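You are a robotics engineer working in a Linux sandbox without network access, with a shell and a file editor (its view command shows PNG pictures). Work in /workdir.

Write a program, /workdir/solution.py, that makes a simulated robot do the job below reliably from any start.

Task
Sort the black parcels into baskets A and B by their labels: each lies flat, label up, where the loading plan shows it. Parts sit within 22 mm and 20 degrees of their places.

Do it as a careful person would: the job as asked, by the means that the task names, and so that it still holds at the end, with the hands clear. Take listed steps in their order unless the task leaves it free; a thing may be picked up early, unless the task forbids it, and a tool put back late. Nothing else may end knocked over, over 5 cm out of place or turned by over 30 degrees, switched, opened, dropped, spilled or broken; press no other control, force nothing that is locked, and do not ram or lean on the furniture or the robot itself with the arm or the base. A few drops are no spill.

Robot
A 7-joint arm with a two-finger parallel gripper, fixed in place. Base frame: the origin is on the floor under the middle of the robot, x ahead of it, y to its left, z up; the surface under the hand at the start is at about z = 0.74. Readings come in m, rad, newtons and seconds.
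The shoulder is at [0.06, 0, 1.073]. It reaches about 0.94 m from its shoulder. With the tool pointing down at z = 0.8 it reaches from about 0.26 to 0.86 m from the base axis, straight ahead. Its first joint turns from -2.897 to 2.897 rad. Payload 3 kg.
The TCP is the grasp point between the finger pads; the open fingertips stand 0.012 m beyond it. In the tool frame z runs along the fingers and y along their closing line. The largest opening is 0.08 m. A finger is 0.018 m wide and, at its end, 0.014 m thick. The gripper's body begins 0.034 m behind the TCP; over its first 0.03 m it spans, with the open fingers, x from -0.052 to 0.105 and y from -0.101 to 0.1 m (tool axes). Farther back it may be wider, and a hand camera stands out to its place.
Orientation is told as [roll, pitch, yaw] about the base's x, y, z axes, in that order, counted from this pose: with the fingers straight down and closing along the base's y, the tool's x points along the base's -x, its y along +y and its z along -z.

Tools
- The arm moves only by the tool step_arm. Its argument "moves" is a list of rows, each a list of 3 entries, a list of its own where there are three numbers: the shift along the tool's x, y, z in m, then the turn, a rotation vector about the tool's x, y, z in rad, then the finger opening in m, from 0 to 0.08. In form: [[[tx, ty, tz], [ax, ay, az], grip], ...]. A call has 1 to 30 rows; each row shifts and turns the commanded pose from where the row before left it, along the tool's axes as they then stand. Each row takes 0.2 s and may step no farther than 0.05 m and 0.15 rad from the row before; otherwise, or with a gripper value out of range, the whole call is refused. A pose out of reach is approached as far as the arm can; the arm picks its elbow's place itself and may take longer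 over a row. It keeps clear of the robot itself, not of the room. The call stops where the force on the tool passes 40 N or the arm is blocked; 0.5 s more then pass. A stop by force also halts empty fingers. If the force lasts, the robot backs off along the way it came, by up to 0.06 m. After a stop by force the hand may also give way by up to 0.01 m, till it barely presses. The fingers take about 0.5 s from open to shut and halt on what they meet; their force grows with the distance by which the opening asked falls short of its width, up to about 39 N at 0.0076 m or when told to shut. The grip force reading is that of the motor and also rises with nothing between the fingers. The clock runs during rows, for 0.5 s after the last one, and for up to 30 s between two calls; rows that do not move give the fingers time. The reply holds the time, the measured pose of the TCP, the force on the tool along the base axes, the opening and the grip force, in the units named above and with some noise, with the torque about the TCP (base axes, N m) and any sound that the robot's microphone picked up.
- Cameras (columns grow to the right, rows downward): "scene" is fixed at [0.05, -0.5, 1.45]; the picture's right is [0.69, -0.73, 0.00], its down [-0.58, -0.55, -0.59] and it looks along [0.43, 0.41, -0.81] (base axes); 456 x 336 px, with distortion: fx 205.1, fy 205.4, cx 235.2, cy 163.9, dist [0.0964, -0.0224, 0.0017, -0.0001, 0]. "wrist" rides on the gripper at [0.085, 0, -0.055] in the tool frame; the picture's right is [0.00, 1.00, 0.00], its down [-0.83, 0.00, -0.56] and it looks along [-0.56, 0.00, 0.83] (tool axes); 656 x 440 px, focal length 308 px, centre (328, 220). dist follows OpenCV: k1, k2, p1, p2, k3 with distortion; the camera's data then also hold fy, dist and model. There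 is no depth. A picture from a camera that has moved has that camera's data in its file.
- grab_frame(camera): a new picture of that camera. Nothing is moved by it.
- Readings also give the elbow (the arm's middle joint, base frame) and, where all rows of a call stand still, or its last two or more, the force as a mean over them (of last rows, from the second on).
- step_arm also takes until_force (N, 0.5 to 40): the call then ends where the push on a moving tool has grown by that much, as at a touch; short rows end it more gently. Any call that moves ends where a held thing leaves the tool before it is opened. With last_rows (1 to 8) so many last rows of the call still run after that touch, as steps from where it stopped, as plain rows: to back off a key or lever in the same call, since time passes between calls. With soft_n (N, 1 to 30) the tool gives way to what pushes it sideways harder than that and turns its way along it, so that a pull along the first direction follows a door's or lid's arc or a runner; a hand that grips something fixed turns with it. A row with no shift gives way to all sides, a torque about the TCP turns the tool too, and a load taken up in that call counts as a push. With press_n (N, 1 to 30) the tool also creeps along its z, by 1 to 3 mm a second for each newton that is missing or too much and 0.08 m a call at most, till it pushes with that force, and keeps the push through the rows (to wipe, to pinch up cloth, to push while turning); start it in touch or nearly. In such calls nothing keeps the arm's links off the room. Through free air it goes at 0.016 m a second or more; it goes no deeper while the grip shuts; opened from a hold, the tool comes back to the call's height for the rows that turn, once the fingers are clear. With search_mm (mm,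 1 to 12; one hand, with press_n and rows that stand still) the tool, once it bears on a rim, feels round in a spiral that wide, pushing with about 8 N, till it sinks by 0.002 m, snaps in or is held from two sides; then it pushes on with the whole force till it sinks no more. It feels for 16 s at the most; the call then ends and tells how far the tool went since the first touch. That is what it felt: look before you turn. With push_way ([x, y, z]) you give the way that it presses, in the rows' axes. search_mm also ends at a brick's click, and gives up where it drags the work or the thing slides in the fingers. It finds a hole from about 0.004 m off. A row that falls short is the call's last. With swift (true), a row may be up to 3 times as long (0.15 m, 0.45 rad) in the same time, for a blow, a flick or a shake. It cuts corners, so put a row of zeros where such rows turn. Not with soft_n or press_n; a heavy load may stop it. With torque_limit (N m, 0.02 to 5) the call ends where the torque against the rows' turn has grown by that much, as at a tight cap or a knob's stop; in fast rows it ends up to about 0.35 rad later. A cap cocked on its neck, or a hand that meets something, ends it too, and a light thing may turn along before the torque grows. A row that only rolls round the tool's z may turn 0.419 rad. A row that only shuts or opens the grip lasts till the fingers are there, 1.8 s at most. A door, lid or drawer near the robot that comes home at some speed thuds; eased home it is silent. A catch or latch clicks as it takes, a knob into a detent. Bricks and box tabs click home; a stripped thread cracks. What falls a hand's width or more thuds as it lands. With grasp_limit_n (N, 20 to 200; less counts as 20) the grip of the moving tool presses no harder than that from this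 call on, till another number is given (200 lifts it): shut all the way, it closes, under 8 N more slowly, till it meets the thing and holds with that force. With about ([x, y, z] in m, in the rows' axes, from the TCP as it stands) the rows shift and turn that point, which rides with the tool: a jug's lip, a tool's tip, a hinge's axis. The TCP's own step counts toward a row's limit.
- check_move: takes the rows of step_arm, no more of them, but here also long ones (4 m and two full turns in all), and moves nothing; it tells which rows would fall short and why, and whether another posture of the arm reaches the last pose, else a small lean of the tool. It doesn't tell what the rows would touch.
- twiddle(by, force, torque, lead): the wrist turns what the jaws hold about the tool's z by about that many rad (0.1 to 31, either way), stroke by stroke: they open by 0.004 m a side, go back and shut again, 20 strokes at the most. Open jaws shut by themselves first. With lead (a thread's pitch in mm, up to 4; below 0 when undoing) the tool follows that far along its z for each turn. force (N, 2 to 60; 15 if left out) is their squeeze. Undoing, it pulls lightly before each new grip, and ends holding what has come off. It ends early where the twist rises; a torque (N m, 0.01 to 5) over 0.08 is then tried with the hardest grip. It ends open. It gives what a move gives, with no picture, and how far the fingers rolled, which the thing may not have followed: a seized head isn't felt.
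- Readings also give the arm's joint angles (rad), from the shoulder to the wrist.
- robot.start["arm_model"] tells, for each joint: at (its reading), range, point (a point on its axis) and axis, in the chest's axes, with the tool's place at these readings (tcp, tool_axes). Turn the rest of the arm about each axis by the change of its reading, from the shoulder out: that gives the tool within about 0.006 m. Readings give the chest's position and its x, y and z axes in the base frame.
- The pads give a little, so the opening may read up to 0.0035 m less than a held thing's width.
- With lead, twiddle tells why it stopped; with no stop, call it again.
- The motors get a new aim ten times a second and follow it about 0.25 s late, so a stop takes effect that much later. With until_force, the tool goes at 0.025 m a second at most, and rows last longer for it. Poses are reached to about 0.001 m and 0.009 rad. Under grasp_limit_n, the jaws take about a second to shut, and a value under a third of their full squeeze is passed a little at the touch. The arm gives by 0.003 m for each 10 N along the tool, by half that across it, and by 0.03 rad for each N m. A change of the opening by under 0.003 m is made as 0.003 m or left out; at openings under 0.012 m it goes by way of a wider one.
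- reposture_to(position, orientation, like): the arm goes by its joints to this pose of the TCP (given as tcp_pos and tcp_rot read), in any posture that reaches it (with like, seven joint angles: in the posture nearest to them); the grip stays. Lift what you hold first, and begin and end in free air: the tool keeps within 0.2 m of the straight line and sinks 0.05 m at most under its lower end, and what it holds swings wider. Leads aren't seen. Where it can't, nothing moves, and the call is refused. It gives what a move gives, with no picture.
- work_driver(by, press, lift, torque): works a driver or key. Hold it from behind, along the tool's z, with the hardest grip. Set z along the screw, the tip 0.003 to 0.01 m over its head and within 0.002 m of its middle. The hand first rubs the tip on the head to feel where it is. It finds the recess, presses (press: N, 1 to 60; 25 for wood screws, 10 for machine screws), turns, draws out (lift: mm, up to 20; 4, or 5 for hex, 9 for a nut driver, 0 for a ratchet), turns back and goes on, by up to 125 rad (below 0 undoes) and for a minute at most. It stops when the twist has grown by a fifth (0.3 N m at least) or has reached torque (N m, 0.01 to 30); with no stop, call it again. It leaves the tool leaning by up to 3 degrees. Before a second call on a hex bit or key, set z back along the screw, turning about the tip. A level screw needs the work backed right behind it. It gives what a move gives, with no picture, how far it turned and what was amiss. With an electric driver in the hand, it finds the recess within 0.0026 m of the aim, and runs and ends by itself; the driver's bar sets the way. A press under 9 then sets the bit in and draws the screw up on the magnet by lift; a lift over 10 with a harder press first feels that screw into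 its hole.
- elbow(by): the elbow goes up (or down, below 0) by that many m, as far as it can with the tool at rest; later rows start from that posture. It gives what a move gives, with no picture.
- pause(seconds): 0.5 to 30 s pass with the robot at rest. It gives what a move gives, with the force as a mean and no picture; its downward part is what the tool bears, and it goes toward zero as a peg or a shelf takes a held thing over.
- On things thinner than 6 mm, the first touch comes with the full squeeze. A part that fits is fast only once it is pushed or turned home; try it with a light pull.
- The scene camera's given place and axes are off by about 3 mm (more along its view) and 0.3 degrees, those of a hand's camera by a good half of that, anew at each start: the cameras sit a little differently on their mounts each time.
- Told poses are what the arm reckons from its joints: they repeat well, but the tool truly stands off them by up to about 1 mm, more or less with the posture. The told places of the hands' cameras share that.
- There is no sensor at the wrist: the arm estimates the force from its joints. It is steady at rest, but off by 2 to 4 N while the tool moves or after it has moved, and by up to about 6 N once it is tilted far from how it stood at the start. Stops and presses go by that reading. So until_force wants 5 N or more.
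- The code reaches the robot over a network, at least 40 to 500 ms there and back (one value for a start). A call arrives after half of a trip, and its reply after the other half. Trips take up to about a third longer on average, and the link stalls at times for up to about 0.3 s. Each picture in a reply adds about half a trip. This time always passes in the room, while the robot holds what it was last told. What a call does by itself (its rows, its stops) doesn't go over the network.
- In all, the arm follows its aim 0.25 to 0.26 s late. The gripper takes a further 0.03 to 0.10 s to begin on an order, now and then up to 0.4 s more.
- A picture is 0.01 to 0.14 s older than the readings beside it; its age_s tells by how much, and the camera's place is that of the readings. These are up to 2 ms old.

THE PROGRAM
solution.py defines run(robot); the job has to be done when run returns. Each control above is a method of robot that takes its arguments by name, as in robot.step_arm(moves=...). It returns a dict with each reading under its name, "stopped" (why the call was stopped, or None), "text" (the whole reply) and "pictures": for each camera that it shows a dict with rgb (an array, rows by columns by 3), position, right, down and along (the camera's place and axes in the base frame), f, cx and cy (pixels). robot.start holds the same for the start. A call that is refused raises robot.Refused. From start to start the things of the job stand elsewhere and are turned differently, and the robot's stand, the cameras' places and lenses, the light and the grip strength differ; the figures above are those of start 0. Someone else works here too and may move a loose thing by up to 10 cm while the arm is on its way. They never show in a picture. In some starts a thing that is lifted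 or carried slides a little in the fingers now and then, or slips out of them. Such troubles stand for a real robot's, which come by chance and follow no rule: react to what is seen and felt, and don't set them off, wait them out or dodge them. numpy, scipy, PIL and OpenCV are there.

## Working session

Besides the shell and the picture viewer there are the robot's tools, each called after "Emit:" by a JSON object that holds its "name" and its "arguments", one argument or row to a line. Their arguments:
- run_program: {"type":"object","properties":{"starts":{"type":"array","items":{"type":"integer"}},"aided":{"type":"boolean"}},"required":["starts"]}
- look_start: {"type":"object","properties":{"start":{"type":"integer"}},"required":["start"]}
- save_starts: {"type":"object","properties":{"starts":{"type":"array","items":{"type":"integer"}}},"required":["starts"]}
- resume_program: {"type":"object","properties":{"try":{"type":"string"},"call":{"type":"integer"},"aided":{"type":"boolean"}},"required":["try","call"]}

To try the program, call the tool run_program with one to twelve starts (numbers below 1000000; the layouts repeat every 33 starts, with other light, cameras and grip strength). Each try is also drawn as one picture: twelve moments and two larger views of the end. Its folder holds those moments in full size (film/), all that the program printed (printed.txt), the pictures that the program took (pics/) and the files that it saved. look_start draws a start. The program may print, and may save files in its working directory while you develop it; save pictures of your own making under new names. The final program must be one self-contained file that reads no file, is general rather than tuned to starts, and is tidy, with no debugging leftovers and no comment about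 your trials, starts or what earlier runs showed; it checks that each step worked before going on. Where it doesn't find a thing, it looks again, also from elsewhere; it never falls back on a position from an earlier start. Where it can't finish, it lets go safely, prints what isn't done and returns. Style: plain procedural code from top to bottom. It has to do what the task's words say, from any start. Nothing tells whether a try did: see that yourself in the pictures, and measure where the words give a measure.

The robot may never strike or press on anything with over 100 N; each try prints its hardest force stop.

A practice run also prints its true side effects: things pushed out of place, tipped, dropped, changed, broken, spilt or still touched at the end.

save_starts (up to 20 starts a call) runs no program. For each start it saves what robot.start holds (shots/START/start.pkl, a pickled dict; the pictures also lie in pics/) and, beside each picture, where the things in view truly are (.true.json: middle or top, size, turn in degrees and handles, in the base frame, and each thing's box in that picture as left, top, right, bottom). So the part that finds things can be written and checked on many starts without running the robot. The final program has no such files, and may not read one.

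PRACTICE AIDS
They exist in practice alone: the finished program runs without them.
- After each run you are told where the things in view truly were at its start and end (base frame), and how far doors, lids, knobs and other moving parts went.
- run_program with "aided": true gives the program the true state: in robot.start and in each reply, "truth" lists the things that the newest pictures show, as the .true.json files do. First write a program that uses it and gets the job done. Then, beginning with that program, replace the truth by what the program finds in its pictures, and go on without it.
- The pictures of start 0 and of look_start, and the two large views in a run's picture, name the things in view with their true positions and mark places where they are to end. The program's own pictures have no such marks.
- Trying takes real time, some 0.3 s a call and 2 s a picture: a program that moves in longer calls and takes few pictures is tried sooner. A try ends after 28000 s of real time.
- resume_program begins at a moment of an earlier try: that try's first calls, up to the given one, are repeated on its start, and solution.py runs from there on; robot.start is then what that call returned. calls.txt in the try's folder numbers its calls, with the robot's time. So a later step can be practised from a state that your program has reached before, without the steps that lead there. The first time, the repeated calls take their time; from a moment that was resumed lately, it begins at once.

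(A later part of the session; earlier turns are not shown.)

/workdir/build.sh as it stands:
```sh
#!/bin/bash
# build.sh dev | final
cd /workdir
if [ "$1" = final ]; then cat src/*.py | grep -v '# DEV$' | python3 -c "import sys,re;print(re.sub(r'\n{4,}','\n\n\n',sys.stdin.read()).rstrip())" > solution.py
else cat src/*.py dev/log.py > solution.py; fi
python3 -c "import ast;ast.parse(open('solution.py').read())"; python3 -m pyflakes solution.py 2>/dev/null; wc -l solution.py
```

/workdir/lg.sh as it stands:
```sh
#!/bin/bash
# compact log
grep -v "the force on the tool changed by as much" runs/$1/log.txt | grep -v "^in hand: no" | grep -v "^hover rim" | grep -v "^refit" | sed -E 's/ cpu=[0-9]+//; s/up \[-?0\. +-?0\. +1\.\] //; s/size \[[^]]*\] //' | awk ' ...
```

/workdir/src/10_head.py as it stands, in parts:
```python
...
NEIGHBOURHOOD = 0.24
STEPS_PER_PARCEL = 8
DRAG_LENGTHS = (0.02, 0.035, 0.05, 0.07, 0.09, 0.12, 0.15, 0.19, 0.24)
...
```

```bash
cd /workdir && ./lg.sh 030_start114 170 | head -24; ./build.sh dev
```

```text
== #1 t=270 n=13 drag A4 [-180.   59.  756.] yaw 58 | [(-161, 15, 784, 30, 17), (-111, -34, 784, 30, 17)]
== #15 t=319 n=13 drag A4 [-130.    9.  756.] yaw 58 | [(-130, 9, 782, 163, 0), (-130, 9, 782, 143, 0)]
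== #29 t=341 n=13 stow A4 [-131.   10.  756.] yaw 39 | [(-123, 16, 759, 39, 0), (-72, 27, 759, 0, 0)]
== #53 t=376 n=13 push A4 [-82.  27. 756.] yaw 1 up [ 0. -0.
== #69 t=399 n=13 stow B1 [-478. -121.  755.] yaw 119 | [(-478, -121, 756, -61, 0), (76, 26, 759, -180, 0)]
== #99 t=447 n=13 push B1 [ 74.  26. 758.] yaw 0 | [(76, -27
== #119 t=481 n=13 stow B2 [-360. -110.  754.] yaw 94 | [(-360, -110, 756, 94, 0), (171, 27, 759, 0, 0)]
== #143 t=517 n=13 push B2 [170.  26. 757.] yaw -1 | [(169, 
== #160 t=543 n=13 stow A1 [385. 257. 751.] yaw 179 | [(385, 257, 756, -1, 0), (-170, 27, 759, -180, 0)]
   drift 3.1
in hand [-3.4  0.8  0.3] -0.4
== #188 t=586 n=13 push A1 [-173.   26.  755.] yaw 1 | [(-16
== #205 t=612 n=13 stow A5 [490. -23. 751.] yaw 25 | [(490, -23, 756, -155, 0), (-170, -21, 759, -180, 0)]
   drift 3.2
in hand [-1.1  0.8 -0.6] 0.1
== #231 t=652 n=13 push A5 [-170.  -20.  754.] yaw 0 | [(-16
== #244 t=672 n=13 stow B3 [359. 105. 751.] yaw 11 | [(359, 105, 756, -169, 0), (75, 24, 759, -180, 0)]
== #273 t=714 n=13 push B3 [ 75.  24. 754.] yaw 0 | [(76, -2
== #289 t=740 n=13 carry B5 [-342.   52.  755.] yaw -4 | [(-362, 53, 756, 176, 0), (-332, -16, 756, 26, 0)]
== #311 t=775 n=13 stow B5 [-351.  -25.  755.] yaw -154 | [(-351, -25, 756, 26, 0), (75, -27, 759, 180, 0)]
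   merits -0.09 -0.04 blob [295. -74. 759.] [0. 1. 0.] [64. 37. 25.] 1.6 -0.15
   merits 0.74 0.65 blob [287. -71. 753.] [ 0.  0. -1.] [65. 37. 25.] 3.0 0.94
== #392 t=894 n=13 carry None [-453.   73.  753.] yaw -99 up [ 0.  0. -1.] | [(-453, 73, 756, 81, 0), (-375, 25, 756, 81, 0)]
== #415 t=929 n=13 carry None [-376.   25.  753.] yaw -99 up [-0. -0. -1.] | [(-379, 5, 759, -99, 45), (-397, 29, 797, -129, -45)]
2015 solution.py
```

Emit:
{"name": "run_program", "arguments": {
  "starts": [115,114,132,133,134,135,136,137,138,139,140,141]
}}

```text
start 115: the program ran to its end; ended at 1273 s after 784 calls; force stops 0; side effects: none; picture: runs/031_start115/film.png
truly, at the start (base frame, m): route parcel middle [0.552, -0.614, 0.752], turned 58.0 degrees; route parcel middle [0.444, 0.178, 0.756], turned -103.0 degrees; route parcel middle [0.442, -0.458, 0.753], turned -32.0 degrees; route parcel middle [0.622, 0.235, 0.754], turned -111.0 degrees; route parcel middle [0.327, -0.582, 0.751], turned 150.0 degrees; route parcel middle [0.723, 0.148, 0.755], turned 10.0 degrees; route parcel middle [0.564, -0.482, 0.757], turned -97.0 degrees; route parcel middle [0.353, 0.335, 0.755], turned 35.0 degrees; route parcel middle [0.338, 0.203, 0.754], turned 76.0 degrees; route parcel middle [0.447, -0.561, 0.75], turned 37.0 degrees; route parcel middle [0.496, 0.277, 0.753], turned -21.0 degrees; route parcel middle [0.532, 0.166, 0.755], turned 68.0 degrees; route parcel middle [0.327, -0.465, 0.752], turned -25.0 degrees; double basket middle [0.45, -0.13, 0.785], turned -90.0 degrees; loading plan middle [0.739, -0.206, 0.873], turned -97.0 degrees
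truly, at the end (base frame, m): route parcel middle [0.547, 0.039, 0.755], turned -90.0 degrees; route parcel middle [0.545, -0.054, 0.759], turned -89.0 degrees; route parcel middle [0.492, 0.041, 0.756], turned -90.0 degrees; route parcel middle [0.478, -0.057, 0.757], turned -90.0 degrees; route parcel middle [0.424, 0.041, 0.754], turned -90.0 degrees; route parcel middle [0.407, -0.055, 0.758], turned -89.0 degrees; route parcel middle [0.354, 0.042, 0.76], turned -90.0 degrees; route parcel middle [0.545, -0.206, 0.758], turned -90.0 degrees; route parcel middle [0.546, -0.3, 0.757], turned -89.0 degrees; route parcel middle [0.493, -0.204, 0.754], turned -90.0 degrees; route parcel middle [0.492, -0.299, 0.756], turned -89.0 degrees; route parcel middle [0.423, -0.204, 0.759], turned -90.0 degrees; route parcel middle [0.424, -0.3, 0.755], turned -90.0 degrees; double basket middle [0.45, -0.13, 0.785], turned -90.0 degrees; loading plan middle [0.739, -0.206, 0.873], turned -97.0 degrees
truly, parts that move: brown mailer right inner wall turns from 90 (shut) to 0 (open) degrees: 0 at the start, 0 to 0 on the way, 0 at the end
END # 784 n 13 worst [10.6  1. ]
All parcels are in their places.

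start 114: the program ran to its end; ended at 1245 s after 800 calls; force stops 0; side effects: none; picture: runs/031_start114/film.png
truly, at the start (base frame, m): route parcel middle [0.708, -0.414, 0.752], turned 90.0 degrees; route parcel middle [0.425, 0.27, 0.756], turned -80.0 degrees; route parcel middle [0.378, -0.316, 0.753], turned -6.0 degrees; route parcel middle [0.68, 0.476, 0.754], turned 72.0 degrees; route parcel middle [0.427, -0.52, 0.751], turned -65.0 degrees; route parcel middle [0.649, 0.352, 0.755], turned -168.0 degrees; route parcel middle [0.654, -0.317, 0.757], turned -175.0 degrees; route parcel middle [0.328, 0.448, 0.755], turned 29.0 degrees; route parcel middle [0.34, 0.33, 0.754], turned 4.0 degrees; route parcel middle [0.555, -0.389, 0.75], turned -79.0 degrees; route parcel middle [0.523, 0.423, 0.753], turned -8.0 degrees; route parcel middle [0.501, 0.313, 0.755], turned -94.0 degrees; route parcel middle [0.352, -0.379, 0.752], turned -176.0 degrees; double basket middle [0.45, -0.03, 0.785], turned -90.0 degrees; loading plan middle [0.72, 0.057, 0.873], turned -91.0 degrees
truly, at the end (base frame, m): route parcel middle [0.546, 0.135, 0.755], turned -90.0 degrees; route parcel middle [0.545, 0.046, 0.759], turned -89.0 degrees; route parcel middle [0.476, 0.14, 0.756], turned -90.0 degrees; route parcel middle [0.49, 0.047, 0.757], turned -90.0 degrees; route parcel middle [0.408, 0.139, 0.754], turned -90.0 degrees; route parcel middle [0.424, 0.045, 0.758], turned -90.0 degrees; route parcel middle [0.352, 0.142, 0.76], turned -90.0 degrees; route parcel middle [0.545, -0.105, 0.758], turned -90.0 degrees; route parcel middle [0.546, -0.199, 0.757], turned -89.0 degrees; route parcel middle [0.493, -0.105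, 0.754], turned -90.0 degrees; route parcel middle [0.49, -0.198, 0.756], turned -89.0 degrees; route parcel middle [0.424, -0.105, 0.759], turned -90.0 degrees; route parcel middle [0.423, -0.199, 0.755], turned -90.0 degrees; double basket middle [0.45, -0.03, 0.785], turned -90.0 degrees; loading plan middle [0.72, 0.057, 0.873], turned -91.0 degrees
truly, parts that move: brown mailer right inner wall turns from 90 (shut) to 0 (open) degrees: 0 at the start, 0 to 0 on the way, 0 at the end; brown mailer right lid wing turns from 90 (shut) to 0 (open) degrees: 0 at the start, 0 to 0 on the way, 0 at the end
Trying again: the parcel met something on its way down.
END # 800 n 13 worst [10.4  1. ]
All parcels are in their places.

start 132: the program ran to its end; ended at 2642 s after 1346 calls; force stops 1, the hardest at 40 N; side effects: none; picture: runs/031_start132/film.png
truly, at the start (base frame, m): 
truly, at the end (base frame, m): route parcel middle [0.596, 0.09, 0.755], turned -90.0 degrees; route parcel middle [0.595, -0.003, 0.759], turned -90.0 degrees; route parcel middle [0.528, 0.089, 0.756], turned -90.0 degrees; route parcel middle [0.542, -0.005, 0.757], turned -90.0 degrees; route parcel middle [0.457, 0.091, 0.754], turned -90.0 degrees; route parcel middle [0.473, -0.005, 0.758], turned -90.0 degrees; route parcel middle [0.403, 0.09, 0.76], turned -90.0 degrees; route parcel middle [0.596, -0.157, 0.758], turned -91.0 degrees; route parcel middle [0.596, -0.249, 0.757], turned -89.0 degrees; route parcel middle [0.543, -0.153, 0.754], turned -90.0 degrees; route parcel middle [0.541, -0.251, 0.756], turned -89.0 degrees; route parcel middle [0.473, -0.154, 0.759], turned -90.0 degrees; route parcel middle [0.474, -0.249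, 0.755], turned -90.0 degrees; double basket middle [0.5, -0.08, 0.785], turned -90.0 degrees; loading plan middle [0.825, 0.007, 0.873], turned -84.0 degrees
truly, parts that move: brown mailer right inner wall turns from 90 (shut) to 0 (open) degrees: 0 at the start, 0 to 0 on the way, 0 at the end; brown mailer right wall top turns from 90 (shut) to 0 (open) degrees: 0 at the start, 0 to 0 on the way, 0 at the end; brown mailer right outer wall turns from 90 (shut) to 0 (open) degrees: -0 at the start, -0 to -0 on the way, -0 at the end
Trying again: a move ended early (stopped in row 11: the held thing left the tool; the com
Trying again: a move ended early (stopped in row 4: the held thing left the tool; the comm
Trying again: a move ended early (stopped in row 19: the held thing left the tool; the com
Trying again: a move ended early (stopped in row 5: the held thing left the tool; the comm
Trying again: a move ended early (stopped in row 25: the held thing left the tool; the com
Trying again: a move ended early (stopped in row 4: the held thing left the tool; the comm
END # 1346 n 13 worst [10.8  1. ]
All parcels are in their places.

start 133: the program ran to its end; ended at 1348 s after 975 calls; force stops 0; side effects: none; picture: runs/031_start133/film.png
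truly, at the start (base frame, m): 
truly, at the end (base frame, m): route parcel middle [0.289, 0.555, 0.755], turned -45.0 degrees; route parcel middle [0.356, 0.489, 0.759], turned -45.0 degrees; route parcel middle [0.238, 0.507, 0.756], turned -45.0 degrees; route parcel middle [0.305, 0.44, 0.757], turned -45.0 degrees; route parcel middle [0.189, 0.457, 0.754], turned -45.0 degrees; route parcel middle [0.255, 0.389, 0.758], turned -44.0 degrees; route parcel middle [0.151, 0.418, 0.76], turned -45.0 degrees; route parcel middle [0.46, 0.382, 0.758], turned -45.0 degrees; route parcel middle [0.528, 0.317, 0.757], turned -44.0 degrees; route parcel middle [0.411, 0.332, 0.754], turned -45.0 degrees; route parcel middle [0.488, 0.278, 0.756], turned -44.0 degrees; route parcel middle [0.363, 0.283, 0.759], turned -44.0 degrees; route parcel middle [0.441, 0.23, 0.755], turned -45.0 degrees; double basket middle [0.339, 0.368, 0.785], turned -45.0 degrees; loading plan middle [0.623, 0.56, 0.873], turned -39.0 degrees
truly, parts that move: brown mailer right inner wall turns from 90 (shut) to 0 (open) degrees: 0 at the start, 0 to 0 on the way, 0 at the end
Trying again: the parcel met something on its way down.
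Trying again: a move ended early (stopped in row 4: the held thing left the tool; the comm
Trying again: a move ended early (stopped in row 6: the held thing left the tool; the comm
Trying again: a move ended early (stopped in row 5: the held thing left the tool; the comm
END # 975 n 13 worst [12.7  1.2]
All parcels are in their places.

start 134: the program ran to its end; ended at 1084 s after 693 calls; force stops 0; side effects: none; picture: runs/031_start134/film.png
truly, at the start (base frame, m): route parcel middle [0.524, -0.506, 0.752], turned 45.0 degrees; route parcel middle [0.478, 0.254, 0.756], turned -93.0 degrees; route parcel middle [0.481, -0.376, 0.753], turned 8.0 degrees; route parcel middle [0.687, 0.415, 0.754], turned -33.0 degrees; route parcel middle [0.421, -0.525, 0.751], turned -151.0 degrees; route parcel middle [0.731, 0.234, 0.755], turned 27.0 degrees; route parcel middle [0.811, -0.451, 0.757], turned 140.0 degrees; route parcel middle [0.413, 0.388, 0.755], turned 172.0 degrees; route parcel middle [0.364, 0.29, 0.754], turned -26.0 degrees; route parcel middle [0.638, -0.389, 0.75], turned -125.0 degrees; route parcel middle [0.52, 0.381, 0.753], turned 24.0 degrees; route parcel middle [0.575, 0.292, 0.755], turned 86.0 degrees; route parcel middle [0.378, -0.446, 0.752], turned 7.0 degrees; double basket middle [0.5, -0.08, 0.785], turned -90.0 degrees
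truly, at the end (base frame, m): route parcel middle [0.597, 0.089, 0.755], turned -90.0 degrees; route parcel middle [0.596, -0.006, 0.759], turned -89.0 degrees; route parcel middle [0.542, 0.091, 0.756], turned -90.0 degrees; route parcel middle [0.527, -0.005, 0.757], turned -90.0 degrees; route parcel middle [0.474, 0.09, 0.754], turned -90.0 degrees; route parcel middle [0.457, -0.007, 0.758], turned -89.0 degrees; route parcel middle [0.403, 0.087, 0.76], turned -90.0 degrees; route parcel middle [0.595, -0.156, 0.758], turned -89.0 degrees; route parcel middle [0.597, -0.25, 0.757], turned -89.0 degrees; route parcel middle [0.525, -0.157, 0.754], turned -90.0 degrees; route parcel middle [0.528, -0.25, 0.756], turned -89.0 degrees; route parcel middle [0.458, -0.155, 0.759], turned -90.0 degrees; route parcel middle [0.458, -0.251, 0.755], turned -90.0 degrees; double basket middle [0.5, -0.08, 0.785], turned -90.0 degrees; loading plan middle [0.799, -0.09, 0.873], turned -95.0 degrees
truly, parts that move: brown mailer right inner wall turns from 90 (shut) to 0 (open) degrees: 0 at the start, 0 to 0 on the way, 0 at the end; brown mailer right lid wing turns from 90 (shut) to 0 (open) degrees: 0 at the start, 0 to 0 on the way, 0 at the end
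END # 693 n 13 worst [10.9  1.2]
All parcels are in their places.

start 135: the program ran to its end; ended at 1076 s after 714 calls; force stops 0; side effects: none; picture: runs/031_start135/film.png
truly, at the start (base frame, m): route parcel middle [0.748, 0.073, 0.752], turned 97.0 degrees; route parcel middle [0.14, 0.541, 0.756], turned -39.0 degrees; route parcel middle [0.604, 0.105, 0.753], turned 17.0 degrees; route parcel middle [0.063, 0.752, 0.754], turned 65.0 degrees; route parcel middle [0.633, -0.06, 0.751], turned -107.0 degrees; route parcel middle [0.248, 0.728, 0.755], turned 1.0 degrees; route parcel middle [0.769, 0.301, 0.757], turned 38.0 degrees; route parcel middle [-0.007, 0.558, 0.755], turned 3.0 degrees; route parcel middle [0.05, 0.464, 0.754], turned -5.0 degrees; route parcel middle [0.689, 0.21, 0.75], turned 52.0 degrees; route parcel middle [0.087, 0.654, 0.753], turned 80.0 degrees; route parcel middle [0.197, 0.626, 0.755], turned -73.0 degrees; route parcel middle [0.535, 0.033, 0.752], turned 122.0 degrees; double basket middle [0.375, 0.332, 0.785], turned -45.0 degrees; loading plan middle [0.631, 0.585, 0.873], turned -46.0 degrees
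truly, at the end (base frame, m): route parcel middle [0.32, 0.522, 0.755], turned -44.0 degrees; route parcel middle [0.386, 0.455, 0.759], turned -44.0 degrees; route parcel middle [0.271, 0.472, 0.756], turned -45.0 degrees; route parcel middle [0.337, 0.407, 0.757], turned -44.0 degrees; route parcel middle [0.224, 0.424, 0.754], turned -45.0 degrees; route parcel middle [0.288, 0.354, 0.758], turned -44.0 degrees; route parcel middle [0.185, 0.385, 0.76], turned -45.0 degrees; route parcel middle [0.494, 0.348, 0.758], turned -45.0 degrees; route parcel middle [0.562, 0.281, 0.757], turned -44.0 degrees; route parcel middle [0.44, 0.303, 0.754], turned -43.0 degrees; route parcel middle [0.513, 0.234, 0.756], turned -45.0 degrees; route parcel middle [0.396, 0.251, 0.759], turned -44.0 degrees; route parcel middle [0.463, 0.184, 0.755], turned -45.0 degrees; double basket middle [0.373, 0.334, 0.785], turned -45.0 degrees; loading plan middle [0.631, 0.585, 0.873], turned -46.0 degrees
truly, parts that move: brown mailer right inner wall turns from 90 (shut) to 0 (open) degrees: 0 at the start, 0 to 0 on the way, 0 at the end
END # 714 n 13 worst [12.3  2.4]
All parcels are in their places.

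start 136: the program ran to its end; ended at 1612 s after 1101 calls; force stops 1, the hardest at 40 N; side effects: none; picture: runs/031_start136/film.png
truly, at the start (base frame, m): 
truly, at the end (base frame, m): route parcel middle [0.253, 0.592, 0.755], turned -45.0 degrees; route parcel middle [0.321, 0.525, 0.759], turned -44.0 degrees; route parcel middle [0.213, 0.552, 0.756], turned -44.0 degrees; route parcel middle [0.271, 0.476, 0.757], turned -45.0 degrees; route parcel middle [0.166, 0.505, 0.754], turned -44.0 degrees; route parcel middle [0.222, 0.424, 0.758], turned -44.0 degrees; route parcel middle [0.117, 0.453, 0.76], turned -45.0 degrees; route parcel middle [0.428, 0.417, 0.758], turned -44.0 degrees; route parcel middle [0.494, 0.352, 0.757], turned -44.0 degrees; route parcel middle [0.379, 0.369, 0.754], turned -45.0 degrees; route parcel middle [0.456, 0.314, 0.756], turned -44.0 degrees; route parcel middle [0.33, 0.321, 0.759], turned -44.0 degrees; route parcel middle [0.408, 0.264, 0.755], turned -45.0 degrees; double basket middle [0.305, 0.404, 0.785], turned -45.0 degrees; loading plan middle [0.504, 0.715, 0.873], turned -45.0 degrees
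truly, parts that move: brown mailer right inner wall turns from 90 (shut) to 0 (open) degrees: 0 at the start, 0 to 0 on the way, 0 at the end
Trying again: a move ended early (stopped in row 17: the held thing left the tool; the com
Trying again: the parcel is no longer held as it was.
Trying again: the fingers did not close on the parcel.
Trying again: a move ended early (stopped in row 8: the held thing left the tool; the comm
Trying again: a move ended early (stopped in row 10: the held thing left the tool; the com
Trying again: a move ended early (stopped in row 4: the held thing left the tool; the comm
Trying again: a move ended early (stopped in row 5: the held thing left the tool; the comm
END # 1101 n 13 worst [10.7  1.3]
All parcels are in their places.

start 137: the program ran to its end; ended at 1353 s after 859 calls; force stops 0; side effects: none; picture: runs/031_start137/film.png
truly, at the start (base frame, m): 
truly, at the end (base frame, m): route parcel middle [0.359, 0.483, 0.755], turned -45.0 degrees; route parcel middle [0.423, 0.416, 0.759], turned -44.0 degrees; route parcel middle [0.319, 0.445, 0.756], turned -44.0 degrees; route parcel middle [0.374, 0.366, 0.757], turned -45.0 degrees; route parcel middle [0.271, 0.396, 0.754], turned -45.0 degrees; route parcel middle [0.327, 0.318, 0.758], turned -45.0 degrees; route parcel middle [0.222, 0.347, 0.76], turned -44.0 degrees; route parcel middle [0.531, 0.31, 0.758], turned -45.0 degrees; route parcel middle [0.598, 0.245, 0.757], turned -44.0 degrees; route parcel middle [0.493, 0.272, 0.754], turned -45.0 degrees; route parcel middle [0.549, 0.194, 0.756], turned -45.0 degrees; route parcel middle [0.444, 0.222, 0.759], turned -45.0 degrees; route parcel middle [0.501, 0.148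, 0.755], turned -45.0 degrees; double basket middle [0.41, 0.297, 0.785], turned -45.0 degrees; loading plan middle [0.684, 0.495, 0.873], turned -50.0 degrees
truly, parts that move: brown mailer right inner wall turns from 90 (shut) to 0 (open) degrees: 0 at the start, 0 to 0 on the way, 0 at the end
Trying again: a move ended early (stopped in row 9: the held thing left the tool; the comm
Trying again: a move ended early (stopped in row 6: the held thing left the tool; the comm
END # 859 n 13 worst [11.4  1. ]
All parcels are in their places.

start 138: the program ran to its end; ended at 1715 s after 980 calls; force stops 1, the hardest at 40 N; side effects: none; picture: runs/031_start138/film.png
truly, at the start (base frame, m): route parcel middle [0.768, 0.3, 0.752], turned 151.0 degrees; route parcel middle [0.021, 0.631, 0.756], turned -12.0 degrees; route parcel middle [0.525, 0.21, 0.753], turned 40.0 degrees; route parcel middle [0.052, 0.815, 0.754], turned 7.0 degrees; route parcel middle [0.621, 0.092, 0.751], turned -176.0 degrees; route parcel middle [0.226, 0.771, 0.755], turned -64.0 degrees; route parcel middle [0.595, 0.326, 0.757], turned 34.0 degrees; route parcel middle [-0.183, 0.67, 0.755], turned 102.0 degrees; route parcel middle [-0.071, 0.605, 0.754], turned -38.0 degrees; route parcel middle [0.635, 0.237, 0.75], turned 132.0 degrees; route parcel middle [-0.083, 0.749, 0.753], turned 12.0 degrees; route parcel middle [0.106, 0.725, 0.755], turned -66.0 degrees; route parcel middle [0.462, 0.123, 0.752], turned 44.0 degrees
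truly, at the end (base frame, m): route parcel middle [0.217, 0.627, 0.755], turned -45.0 degrees; route parcel middle [0.284, 0.56, 0.759], turned -44.0 degrees; route parcel middle [0.166, 0.575, 0.756], turned -45.0 degrees; route parcel middle [0.234, 0.511, 0.757], turned -45.0 degrees; route parcel middle [0.116, 0.529, 0.754], turned -45.0 degrees; route parcel middle [0.182, 0.463, 0.758], turned -44.0 degrees; route parcel middle [0.078, 0.489, 0.76], turned -45.0 degrees; route parcel middle [0.389, 0.451, 0.758], turned -45.0 degrees; route parcel middle [0.457, 0.388, 0.757], turned -44.0 degrees; route parcel middle [0.353, 0.414, 0.754], turned -45.0 degrees; route parcel middle [0.42, 0.347, 0.756], turned -44.0 degrees; route parcel middle [0.303, 0.365, 0.759], turned -45.0 degrees; route parcel middle [0.369, 0.301, 0.755], turned -45.0 degrees; double basket middle [0.269, 0.438, 0.785], turned -45.0 degrees; loading plan middle [0.546, 0.633, 0.873], turned -36.0 degrees
truly, parts that move: brown mailer right inner wall turns from 90 (shut) to 0 (open) degrees: 0 at the start, 0 to 0 on the way, 0 at the end
Trying again: a move ended early (stopped in row 16: the held thing left the tool; the com
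Trying again: a move ended early (stopped in row 12: the held thing left the tool; the com
END # 980 n 13 worst [13.3  1.4]
All parcels are in their places.

start 139: the program ran to its end; ended at 1164 s after 803 calls; force stops 0; side effects: none; picture: runs/031_start139/film.png
truly, at the start (base frame, m): 
truly, at the end (base frame, m): route parcel middle [0.323, 0.592, 0.755], turned -45.0 degrees; route parcel middle [0.389, 0.525, 0.759], turned -45.0 degrees; route parcel middle [0.272, 0.544, 0.756], turned -45.0 degrees; route parcel middle [0.351, 0.486, 0.757], turned -45.0 degrees; route parcel middle [0.223, 0.494, 0.754], turned -45.0 degrees; route parcel middle [0.302, 0.44, 0.758], turned -45.0 degrees; route parcel middle [0.186, 0.453, 0.76], turned -45.0 degrees; route parcel middle [0.495, 0.42, 0.758], turned -45.0 degrees; route parcel middle [0.564, 0.352, 0.757], turned -43.0 degrees; route parcel middle [0.458, 0.38, 0.754], turned -45.0 degrees; route parcel middle [0.524, 0.315, 0.756], turned -46.0 degrees; route parcel middle [0.41, 0.331, 0.759], turned -45.0 degrees; route parcel middle [0.478, 0.264, 0.755], turned -45.0 degrees; double basket middle [0.375, 0.403, 0.785], turned -45.0 degrees; loading plan middle [0.592, 0.622, 0.873], turned -45.0 degrees
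truly, parts that move: brown mailer right inner wall turns from 90 (shut) to 0 (open) degrees: 0 at the start, 0 to 0 on the way, 0 at the end
END # 803 n 13 worst [11.   1.7]
All parcels are in their places.

start 140: the program ran to its end; ended at 1473 s after 1010 calls; force stops 0; side effects: none; picture: runs/031_start140/film.png
truly, at the start (base frame, m): route parcel middle [0.833, 0.139, 0.752], turned 51.0 degrees; route parcel middle [0.141, 0.57, 0.756], turned -14.0 degrees; route parcel middle [0.623, 0.17, 0.753], turned 32.0 degrees; route parcel middle [0.123, 0.769, 0.754], turned 16.0 degrees; route parcel middle [0.624, 0.032, 0.751], turned -33.0 degrees; route parcel middle [0.321, 0.758, 0.755], turned -132.0 degrees; route parcel middle [0.776, 0.28, 0.757], turned 38.0 degrees; route parcel middle [-0.037, 0.612, 0.755], turned 124.0 degrees; route parcel middle [0.053, 0.522, 0.754], turned -94.0 degrees; route parcel middle [0.735, 0.072, 0.75], turned 107.0 degrees; route parcel middle [0.052, 0.662, 0.753], turned 37.0 degrees; route parcel middle [0.261, 0.655, 0.755], turned 134.0 degrees; route parcel middle [0.531, 0.077, 0.752], turned 43.0 degrees
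truly, at the end (base frame, m): route parcel middle [0.358, 0.555, 0.755], turned -45.0 degrees; route parcel middle [0.423, 0.489, 0.759], turned -44.0 degrees; route parcel middle [0.318, 0.516, 0.756], turned -45.0 degrees; route parcel middle [0.386, 0.45, 0.757], turned -45.0 degrees; route parcel middle [0.271, 0.468, 0.754], turned -45.0 degrees; route parcel middle [0.338, 0.402, 0.758], turned -45.0 degrees; route parcel middle [0.222, 0.418, 0.76], turned -44.0 degrees; route parcel middle [0.53, 0.381, 0.758], turned -45.0 degrees; route parcel middle [0.597, 0.315, 0.757], turned -44.0 degrees; route parcel middle [0.477, 0.335, 0.754], turned -42.0 degrees; route parcel middle [0.559, 0.277, 0.756], turned -44.0 degrees; route parcel middle [0.434, 0.285, 0.759], turned -45.0 degrees; route parcel middle [0.512, 0.23, 0.755], turned -45.0 degrees; double basket middle [0.41, 0.368, 0.785], turned -45.0 degrees; loading plan middle [0.585, 0.594, 0.873], turned -47.0 degrees
truly, parts that move: brown mailer right inner wall turns from 90 (shut) to 0 (open) degrees: 0 at the start, 0 to 0 on the way, 0 at the end
Trying again: a move ended early (stopped in row 4: the held thing left the tool; the comm
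Trying again: a move ended early (stopped in row 30: the held thing left the tool; the com
Trying again: a parcel is not where it was.
Trying again: a move ended early (stopped in row 30: the held thing left the tool; the com
Trying again: a move ended early (stopped in row 26: the held thing left the tool; the com
END # 1010 n 13 worst [9.5 2.8]
All parcels are in their places.

start 141: the program ran to its end; ended at 1312 s after 885 calls; force stops 0; side effects: none; picture: runs/031_start141/film.png
truly, at the start (base frame, m): route parcel middle [0.587, -0.423, 0.752], turned -108.0 degrees; route parcel middle [0.43, 0.348, 0.756], turned 51.0 degrees; route parcel middle [0.562, -0.326, 0.753], turned -14.0 degrees; route parcel middle [0.603, 0.493, 0.754], turned -10.0 degrees; route parcel middle [0.338, -0.421, 0.751], turned -104.0 degrees; route parcel middle [0.764, 0.303, 0.755], turned -48.0 degrees; route parcel middle [0.666, -0.296, 0.757], turned -101.0 degrees; route parcel middle [0.334, 0.515, 0.755], turned -19.0 degrees; route parcel middle [0.326, 0.318, 0.754], turned 132.0 degrees; route parcel middle [0.488, -0.457, 0.75], turned 127.0 degrees; route parcel middle [0.459, 0.472, 0.753], turned -15.0 degrees; route parcel middle [0.627, 0.32, 0.755], turned -150.0 degrees; route parcel middle [0.304, -0.283, 0.752], turned 105.0 degrees; double basket middle [0.45, 0.02, 0.785], turned -90.0 degrees; loading plan middle [0.782, 0.013, 0.873], turned -86.0 degrees
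truly, at the end (base frame, m): route parcel middle [0.546, 0.189, 0.755], turned -90.0 degrees; route parcel middle [0.546, 0.097, 0.759], turned -89.0 degrees; route parcel middle [0.476, 0.19, 0.756], turned -90.0 degrees; route parcel middle [0.477, 0.096, 0.757], turned -90.0 degrees; route parcel middle [0.407, 0.19, 0.754], turned -90.0 degrees; route parcel middle [0.405, 0.094, 0.758], turned -89.0 degrees; route parcel middle [0.352, 0.188, 0.76], turned -89.0 degrees; route parcel middle [0.545, -0.055, 0.758], turned -90.0 degrees; route parcel middle [0.548, -0.149, 0.757], turned -89.0 degrees; route parcel middle [0.493, -0.053, 0.754], turned -90.0 degrees; route parcel middle [0.478, -0.149, 0.756], turned -90.0 degrees; route parcel middle [0.424, -0.054, 0.759], turned -90.0 degrees; route parcel middle [0.408, -0.148, 0.755], turned -90.0 degrees; double basket middle [0.45, 0.02, 0.785], turned -90.0 degrees; loading plan middle [0.782, 0.013, 0.873], turned -86.0 degrees
truly, parts that move: brown mailer right inner wall turns from 90 (shut) to 0 (open) degrees: 0 at the start, 0 to 0 on the way, 0 at the end
Trying again: the parcel met something on its way down.
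Trying again: a parcel is not where it was.
Trying again: a move ended early (stopped in row 11: the held thing left the tool; the com
END # 885 n 13 worst [11.7  1. ]
All parcels are in their places.
```

```bash
cd /workdir; for s in 132 136 138; do echo "--- $s"; grep -n -B3 -A3 "40 N\|passed 40\|force on the tool passed\|stopped by force" runs/031_start$s/log.txt | sed -E 's/ cpu=[0-9]+//; s/size \[[^]]*\] //' | cut -c1-210; done; echo; grep -h "stopped:" runs/031_start13[268]/log.txt | grep -v "held thing" | cut -c1-200; for d in runs/031_* runs/028_*; do echo $d $(grep -c ' drag ' $d/log.txt) $(grep -c replan $d/log.txt) $(grep -c LEANT $d/log.txt); done
```

```text
--- 132
2-   merits 0.67 0.64 blob [319.  50. 753.] [ 0.  0. -1.] [66. 36. 26.] 4.0 0.88
3-   merits 0.69 0.63 blob [-435.  -30.  754.] [ 0.  0. -1.] [75. 37. 27.] 2.0 0.93
4-== #45 t=67 n=13 stow B2 [-341. -144.  754.] yaw 10 up [0. 0. 1.] | [(-341, -144, 756, 10, 0), (170, 27, 759, 0, 0)]
5:   #55 stopped: stopped in row 1: the force on the tool passed its limit at 40 N (the readings are from after the stop); the commanded pose is now the measured one [0.3571, 0.2623, 0.7568] [0.2, -0.9, 2.1]
6-   #57 stopped: stopped in row 11: the held thing left the tool; the commanded pose is now the measured one [0.4406, 0.0119, 0.8753] [-0.2, 0.6, -0.4]
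7-Trying again: a move ended early (stopped in row 11: the held thing left the tool; the commanded pose is now the measured one).
8-unwind [-0.86 -0.75  0.78  2.54  0.53  1.24  1.07] [-0.07 -0.54  0.09  2.57  0.05  1.09  1.48]
--- 136
107-in hand: no label
108-hover rim [ 1.8 -3.  -0.6] 0.57
109-== #967 t=1413 n=13 drag B6 [329. -85. 752.] yaw -76 up [0. 0. 1.] | [(329, -85, 777, 150, 0), (364, -85, 777, 150, 0)]
110:   #975 stopped: stopped in row 8: the force on the tool passed its limit at 40 N (the readings are from after the stop); the commanded pose is now the measured one [0.4783, 0.1114, 0.7762] [1.8, -1.7, -1.6
111-== #982 t=1441 n=13 carry B6 [364. -85. 752.] yaw -77 up [0. 0. 1.] | [(364, -85, 756, 103, 0), (375, 25, 756, 133, 0)]
112-== #1004 t=1469 n=13 stow B6 [377.  27. 752.] yaw -47 up [0. 0. 1.] | [(377, 27, 756, -47, 0), (170, -26, 759, 0, 0)]
113-in hand [ 1.1  0.7 -0.6] 0.4
--- 138
77-Trying again: a move ended early (stopped in row 12: the held thing left the tool; the commanded pose is now the measured one).
78-unwind [ 0.62  0.05 -0.12  1.98  0.01  1.11 -0.35] [ 0.61  0.05 -0.12  1.98  0.01  1.11 -0.35]
79-== #792 t=1406 n=13 stow B4 [357.  94. 753.] yaw 106 up [0. 0. 1.] | [(357, 94, 756, 106, 0), (170, 27, 759, 0, 0)]
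80:   #802 stopped: stopped in row 1: the force on the tool passed its limit at 40 N (the readings are from after the stop); the commanded pose is now the measured one [0.5871, 0.253, 0.7553] [-0.2, -0.4, 1.3]
81-in hand: no label
82-hover rim [-0.1 -1.4  0.1] 1.0
83-== #818 t=1444 n=13 push B4 [172.  26. 756.] yaw 0 up [0. 0. 1.] | [(170, -14, 759, 0, 0), (170, 10, 759, 0, 0)]

   #55 stopped: stopped in row 1: the force on the tool passed its limit at 40 N (the readings are from after the stop); the commanded pose is now the measured one [0.3571, 0.2623, 0.7568] [0.2, -0.9,
   #975 stopped: stopped in row 8: the force on the tool passed its limit at 40 N (the readings are from after the stop); the commanded pose is now the measured one [0.4783, 0.1114, 0.7762] [1.8, -1.7
   #802 stopped: stopped in row 1: the force on the tool passed its limit at 40 N (the readings are from after the stop); the commanded pose is now the measured one [0.5871, 0.253, 0.7553] [-0.2, -0.4
runs/031_start114 1 0 0
runs/031_start115 0 1 0
runs/031_start132 8 0 0
runs/031_start133 0 2 0
runs/031_start134 1 0 0
runs/031_start135 2 1 0
runs/031_start136 4 1 0
runs/031_start137 1 0 0
runs/031_start138 5 0 0
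runs/031_start139 1 0 0
runs/031_start140 5 0 0
runs/031_start141 0 0 0
runs/028_start106 1 0 0
runs/028_start110 2 0 0
runs/028_start111 1 0 0
runs/028_start112 0 0 0
runs/028_start113 0 0 0
runs/028_start114 0 1 0
runs/028_start115 0 0 0
runs/028_start116 3 0 0
runs/028_start117 6 1 0
runs/028_start118 3 2 0
```

```bash
cd /workdir && ./lg.sh 031_start132 165 | grep -v "short:\|^in hand\|drift\|^unwind\|tight\| push " | cut -c1-165
```

```text
basket [  0.5004  -0.0796 -90.1318] [-0.3  0.6 -0.6 -1.9  0.1 -0.4] 1.0 tags 2.18
   merits 0.67 0.64 blob [319.  50. 753.] [ 0.  0. -1.] [66. 36. 26.] 4.0 0.88
   merits 0.69 0.63 blob [-435.  -30.  754.] [ 0.  0. -1.] [75. 37. 27.] 2.0 0.93
== #45 t=67 n=13 stow B2 [-341. -144.  754.] yaw 10 | [(-341, -144, 756, 10, 0), (170, 27, 759, 0, 0)]
   #55 stopped: stopped in row 1: the force on the tool passed its limit at 40 N (the readings are from after the stop); the commanded pose is now the measured one [
   #57 stopped: stopped in row 11: the held thing left the tool; the commanded pose is now the measured one [0.4406, 0.0119, 0.8753] [-0.2, 0.6, -0.4]
Trying again: a move ended early (stopped in row 11: the held thing left the tool; the commanded pose is now the measured one).
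== #83 t=135 n=13 drag B2 [-141.  -72.  757.] yaw -13 | [(-136, -25, 785, -180, 17), (-86, 24, 785, -180, 17)]
== #98 t=164 n=13 stow B2 [-92. -23. 757.] yaw -13 | [(-92, -23, 759, -13, 0), (170, 27, 759, 0, 0)]
== #141 t=241 n=13 stow B1 [-517. -133.  754.] yaw -47 | [(-517, -133, 756, 133, 0), (75, 26, 759, -180, 0)]
== #185 t=320 n=13 stow A1 [496.  62. 752.] yaw -11 | [(496, 62, 756, 169, 0), (-170, 26, 759, -180, 0)]
== #227 t=395 n=13 stow B3 [394.  50. 751.] yaw 106 | [(394, 50, 756, -74, 0), (75, 24, 759, -180, 0)]
== #268 t=475 n=13 carry None [-435.  -31.  754.] yaw 97 up [ 0.  0. -1.] | [(-437, -9, 759, 97, 45), (-452, -80, 799, 67, -45)]
== #291 t=523 n=13 carry None [-451.  -74.  778.] yaw 94 up [ 1. -0.  0.] | [(-449, -69, 799, -114, -45), (-459, -95, 759, -114, 45)]
== #313 t=565 n=13 stow B4 [-450.  -74.  754.] yaw -114 | [(-450, -74, 756, -114, 0), (170, 27, 759, 0, 0)]
== #356 t=635 n=13 carry A7 [352. 246. 756.] yaw -64 | [(352, 246, 759, -154, 18), (325, 225, 759, 176, 18)]
== #379 t=676 n=13 stow A7 [323. 225. 756.] yaw -95 | [(323, 225, 756, 85, 0), (-170, -27, 759, -180, 0)]
== #420 t=749 n=13 stow A5 [505. -72. 752.] yaw 171 | [(505, -72, 756, -9, 0), (-170, -27, 759, -180, 0)]
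== #460 t=824 n=13 carry B5 [-303.   63.  754.] yaw 15 | [(-313, 60, 756, 15, 0), (-457, -82, 756, 45, 0)]
   #472 stopped: stopped in row 4: the held thing left the tool; the commanded pose is now the measured one [0.5612, 0.233, 0.87] [-0.1, 0.8, -0.9]
Trying again: a move ended early (stopped in row 4: the held thing left the tool; the commanded pose is now the measured one).
== #486 t=867 n=13 stow B5 [-362.   45.  754.] yaw -14 | [(-362, 45, 756, 166, 0), (75, -27, 759, -180, 0)]
== #510 t=908 n=13 carry B6 [ 320. -128.  754.] yaw 103 | [(322, -138, 759, -77, 35), (427, -85, 759, -77, 35)]
== #533 t=950 n=13 stow B6 [425. -75. 752.] yaw 102 | [(425, -75, 756, 102, 0), (170, -26, 759, 0, 0)]
   #544 stopped: stopped in row 19: the held thing left the tool; the commanded pose is now the measured one [0.4742, -0.2523, 0.8788] [1.1, 0.7, -0.3]
Trying again: a move ended early (stopped in row 19: the held thing left the tool; the commanded pose is now the measured one).
   merits 0.67 0.67 blob [140. -42. 757.] [ 0.  0. -1.] [66. 39. 27.] 4.0 0.96
== #570 t=1015 n=13 drag None [140. -42. 757.] yaw 6 up [ 0.  0. -1.] | [(140, -43, 785, 135, 32), (146, -24, 785, 135, 32)]
== #584 t=1069 n=13 drag None [153. -21. 756.] yaw -3 up [-0.  0. -1.] | [(153, -21, 782, 0, 0), (172, -26, 782, 0, 0)]
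== #598 t=1110 n=13 carry None [170. -26. 757.] yaw -3 up [-0.  0. -1.] | [(170, -26, 759, -3, 0), (425, -75, 756, -3, 0)]
== #621 t=1146 n=13 carry None [426. -73. 752.] yaw -3 up [-0. -0. -1.] | [(450, -74, 759, 177, -30), (425, -93, 804, 87, 60)]
   #632 stopped: stopped in row 5: the held thing left the tool; the commanded pose is now the measured one [0.4222, -0.5291, 0.8119] [1.1, -1.7, -1.1]
Trying again: a move ended early (stopped in row 5: the held thing left the tool; the commanded pose is now the measured one).
   merits 0.91 0.84 blob [421. -72. 752.] [ 0.  0. -1.] [81. 43. 23.] 3.0 0.92
== #647 t=1192 n=13 carry None [421. -72. 752.] yaw -3 up [ 0.  0. -1.] | [(445, -74, 759, 177, -30), (425, -93, 805, 87, 60)]
== #669 t=1237 n=13 carry None [424. -99. 780.] yaw 48 up [1. 0. 0.] | [(424, -105, 804, 89, -45), (446, -88, 759, -31, 45)]
== #691 t=1276 n=13 stow B6 [423. -74. 752.] yaw 148 | [(423, -74, 756, 148, 0), (170, -26, 759, 0, 0)]
   #702 stopped: stopped in row 25: the held thing left the tool; the commanded pose is now the measured one [0.4701, -0.265, 0.8782] [0.2, 0.1, -0.9]
Trying again: a move ended early (stopped in row 25: the held thing left the tool; the commanded pose is now the measured one).
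   merits 0.84 0.82 blob [134. -53. 755.] [ 0.  0. -1.] [77. 41. 24.] 4.0 0.94
== #729 t=1344 n=13 drag B4 [168.  43. 756.] yaw 0 | [(169, 39, 785, -150, 32), (159, 21, 785, -150, 32)]
== #745 t=1430 n=13 carry B4 [158.  26. 756.] yaw 0 | [(158, 26, 759, 0, 0), (425, -75, 756, 0, 0)]
== #769 t=1504 n=13 drag None [134. -53. 755.] yaw 6 up [ 0.  0. -1.] | [(137, -17, 781, 150, 17), (155, 13, 781, 150, 17)]
== #783 t=1558 n=13 carry None [151. -23. 755.] yaw 6 up [ 0.  0. -1.] | [(151, -23, 759, 6, 0), (425, 75, 756, -54, 0)]
== #806 t=1600 n=13 drag B5 [ 58. -18. 758.] yaw 2 | [(53, -18, 786, 0, 17), (123, -18, 786, 0, 17)]
== #820 t=1655 n=13 carry B5 [129. -17. 758.] yaw 1 | [(139, -17, 759, 1, 0), (334, 195, 756, -29, 0)]
== #842 t=1690 n=13 stow B5 [324. 201. 755.] yaw -29 | [(324, 201, 756, 151, 0), (75, -27, 759, -180, 0)]
== #867 t=1736 n=13 stow B4 [425. -74. 753.] yaw 0 | [(425, -74, 756, 0, 0), (170, 27, 759, 0, 0)]
== #905 t=1804 n=13 carry None [427.  75. 752.] yaw -54 up [ 0.  0. -1.] | [(441, 57, 759, -54, 45), (406, -121, 803, -144, -45)]
== #927 t=1849 n=13 carry None [ 400. -125.  780.] yaw 18 up [ 1. -0.  0.] | [(395, -129, 804, 36, -45), (422, -51, 759, 96, 45)]
== #949 t=1892 n=13 stow B6 [425. -75. 752.] yaw -83 | [(425, -75, 756, -83, 0), (170, -26, 759, 0, 0)]
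== #976 t=1945 n=13 carry None [319.  50. 753.] yaw -94 up [ 0.  0. -1.] | [(319, 50, 756, 176, 0), (375, -25, 756, 176, 0)]
== #998 t=1982 n=13 carry None [375. -25. 754.] yaw -94 up [ 0.  0. -1.] | [(376, -8, 759, 86, 45), (400, -130, 789, 86, -45)]
== #1019 t=2022 n=13 carry None [ 399. -123.  773.] yaw -178 up [-1.  0. -0.] | [(400, -118, 791, 86, 60), (374, -42, 759, 86, -30)]
== #1041 t=2060 n=13 stow A3 [374. -25. 754.] yaw -94 | [(374, -25, 756, 86, 0), (-170, 26, 759, 180, 0)]
   #1052 stopped: stopped in row 4: the held thing left the tool; the commanded pose is now the measured one [0.4748, -0.4542, 0.8704] [1.1, -0.9, -0.8]
Trying again: a move ended early (stopped in row 4: the held thing left the tool; the commanded pose is now the measured one).
   merits 0.7 0.63 blob [304.  -8. 753.] [ 0.  0. -1.] [65. 38. 26.] 3.0 0.92
== #1066 t=2098 n=13 carry None [304.  -8. 753.] yaw -90 up [ 0.  0. -1.] | [(304, -8, 756, -180, 0), (375, -25, 756, -180, 0)]
== #1089 t=2141 n=13 carry None [375. -25. 753.] yaw -91 up [ 0. -0. -1.] | [(374, -42, 759, 89, -30), (425, -94, 790, 89, 60)]
== #1110 t=2180 n=13 carry None [ 425. -100.  773.] yaw -64 up [ 1.  0. -0.] | [(425, -106, 790, 89, -45), (392, -25, 759, -1, 45)]
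== #1132 t=2220 n=13 stow A3 [375. -25. 753.] yaw -1 | [(375, -25, 756, 179, 0), (-170, 26, 759, 180, 0)]
== #1156 t=2265 n=13 drag A2 [-298.  -49.  755.] yaw 124 | [(-293, -47, 784, 15, -17), (-354, -12, 784, 15, -17)]
== #1170 t=2300 n=13 stow A2 [-358.  -15.  755.] yaw 124 | [(-358, -15, 756, 124, 0), (-75, 27, 759, 0, 0)]
== #1212 t=2378 n=13 stow A4 [-441.  148.  753.] yaw -112 | [(-441, 148, 756, -112, 0), (-75, 26, 759, 0, 0)]
== #1253 t=2460 n=13 drag A6 [-308.  152.  755.] yaw -23 | [(-308, 152, 781, -60, 0), (-327, 157, 781, -60, 0)]
== #1269 t=2501 n=13 carry A6 [-327.  157.  755.] yaw -23 | [(-346, 165, 759, 157, 18), (-395, 73, 759, -173, 18)]
== #1291 t=2539 n=13 stow A6 [-375.   75.  755.] yaw 6 | [(-375, 75, 756, 6, 0), (-75, -27, 759, 0, 0)]
== #1317 t=2592 n=13 check
== #1341 t=2632 n=13 check
END # 1346 n 13 worst [10.8  1. ]
All parcels are in their places.
```

```bash
cd /workdir && sed -i 's/^STEPS_PER_PARCEL = 8/STEPS_PER_PARCEL = 10/' src/10_head.py && ./build.sh final && awk 'length>120' solution.py; ./build.sh dev
```

```text
1952 solution.py
2015 solution.py
```

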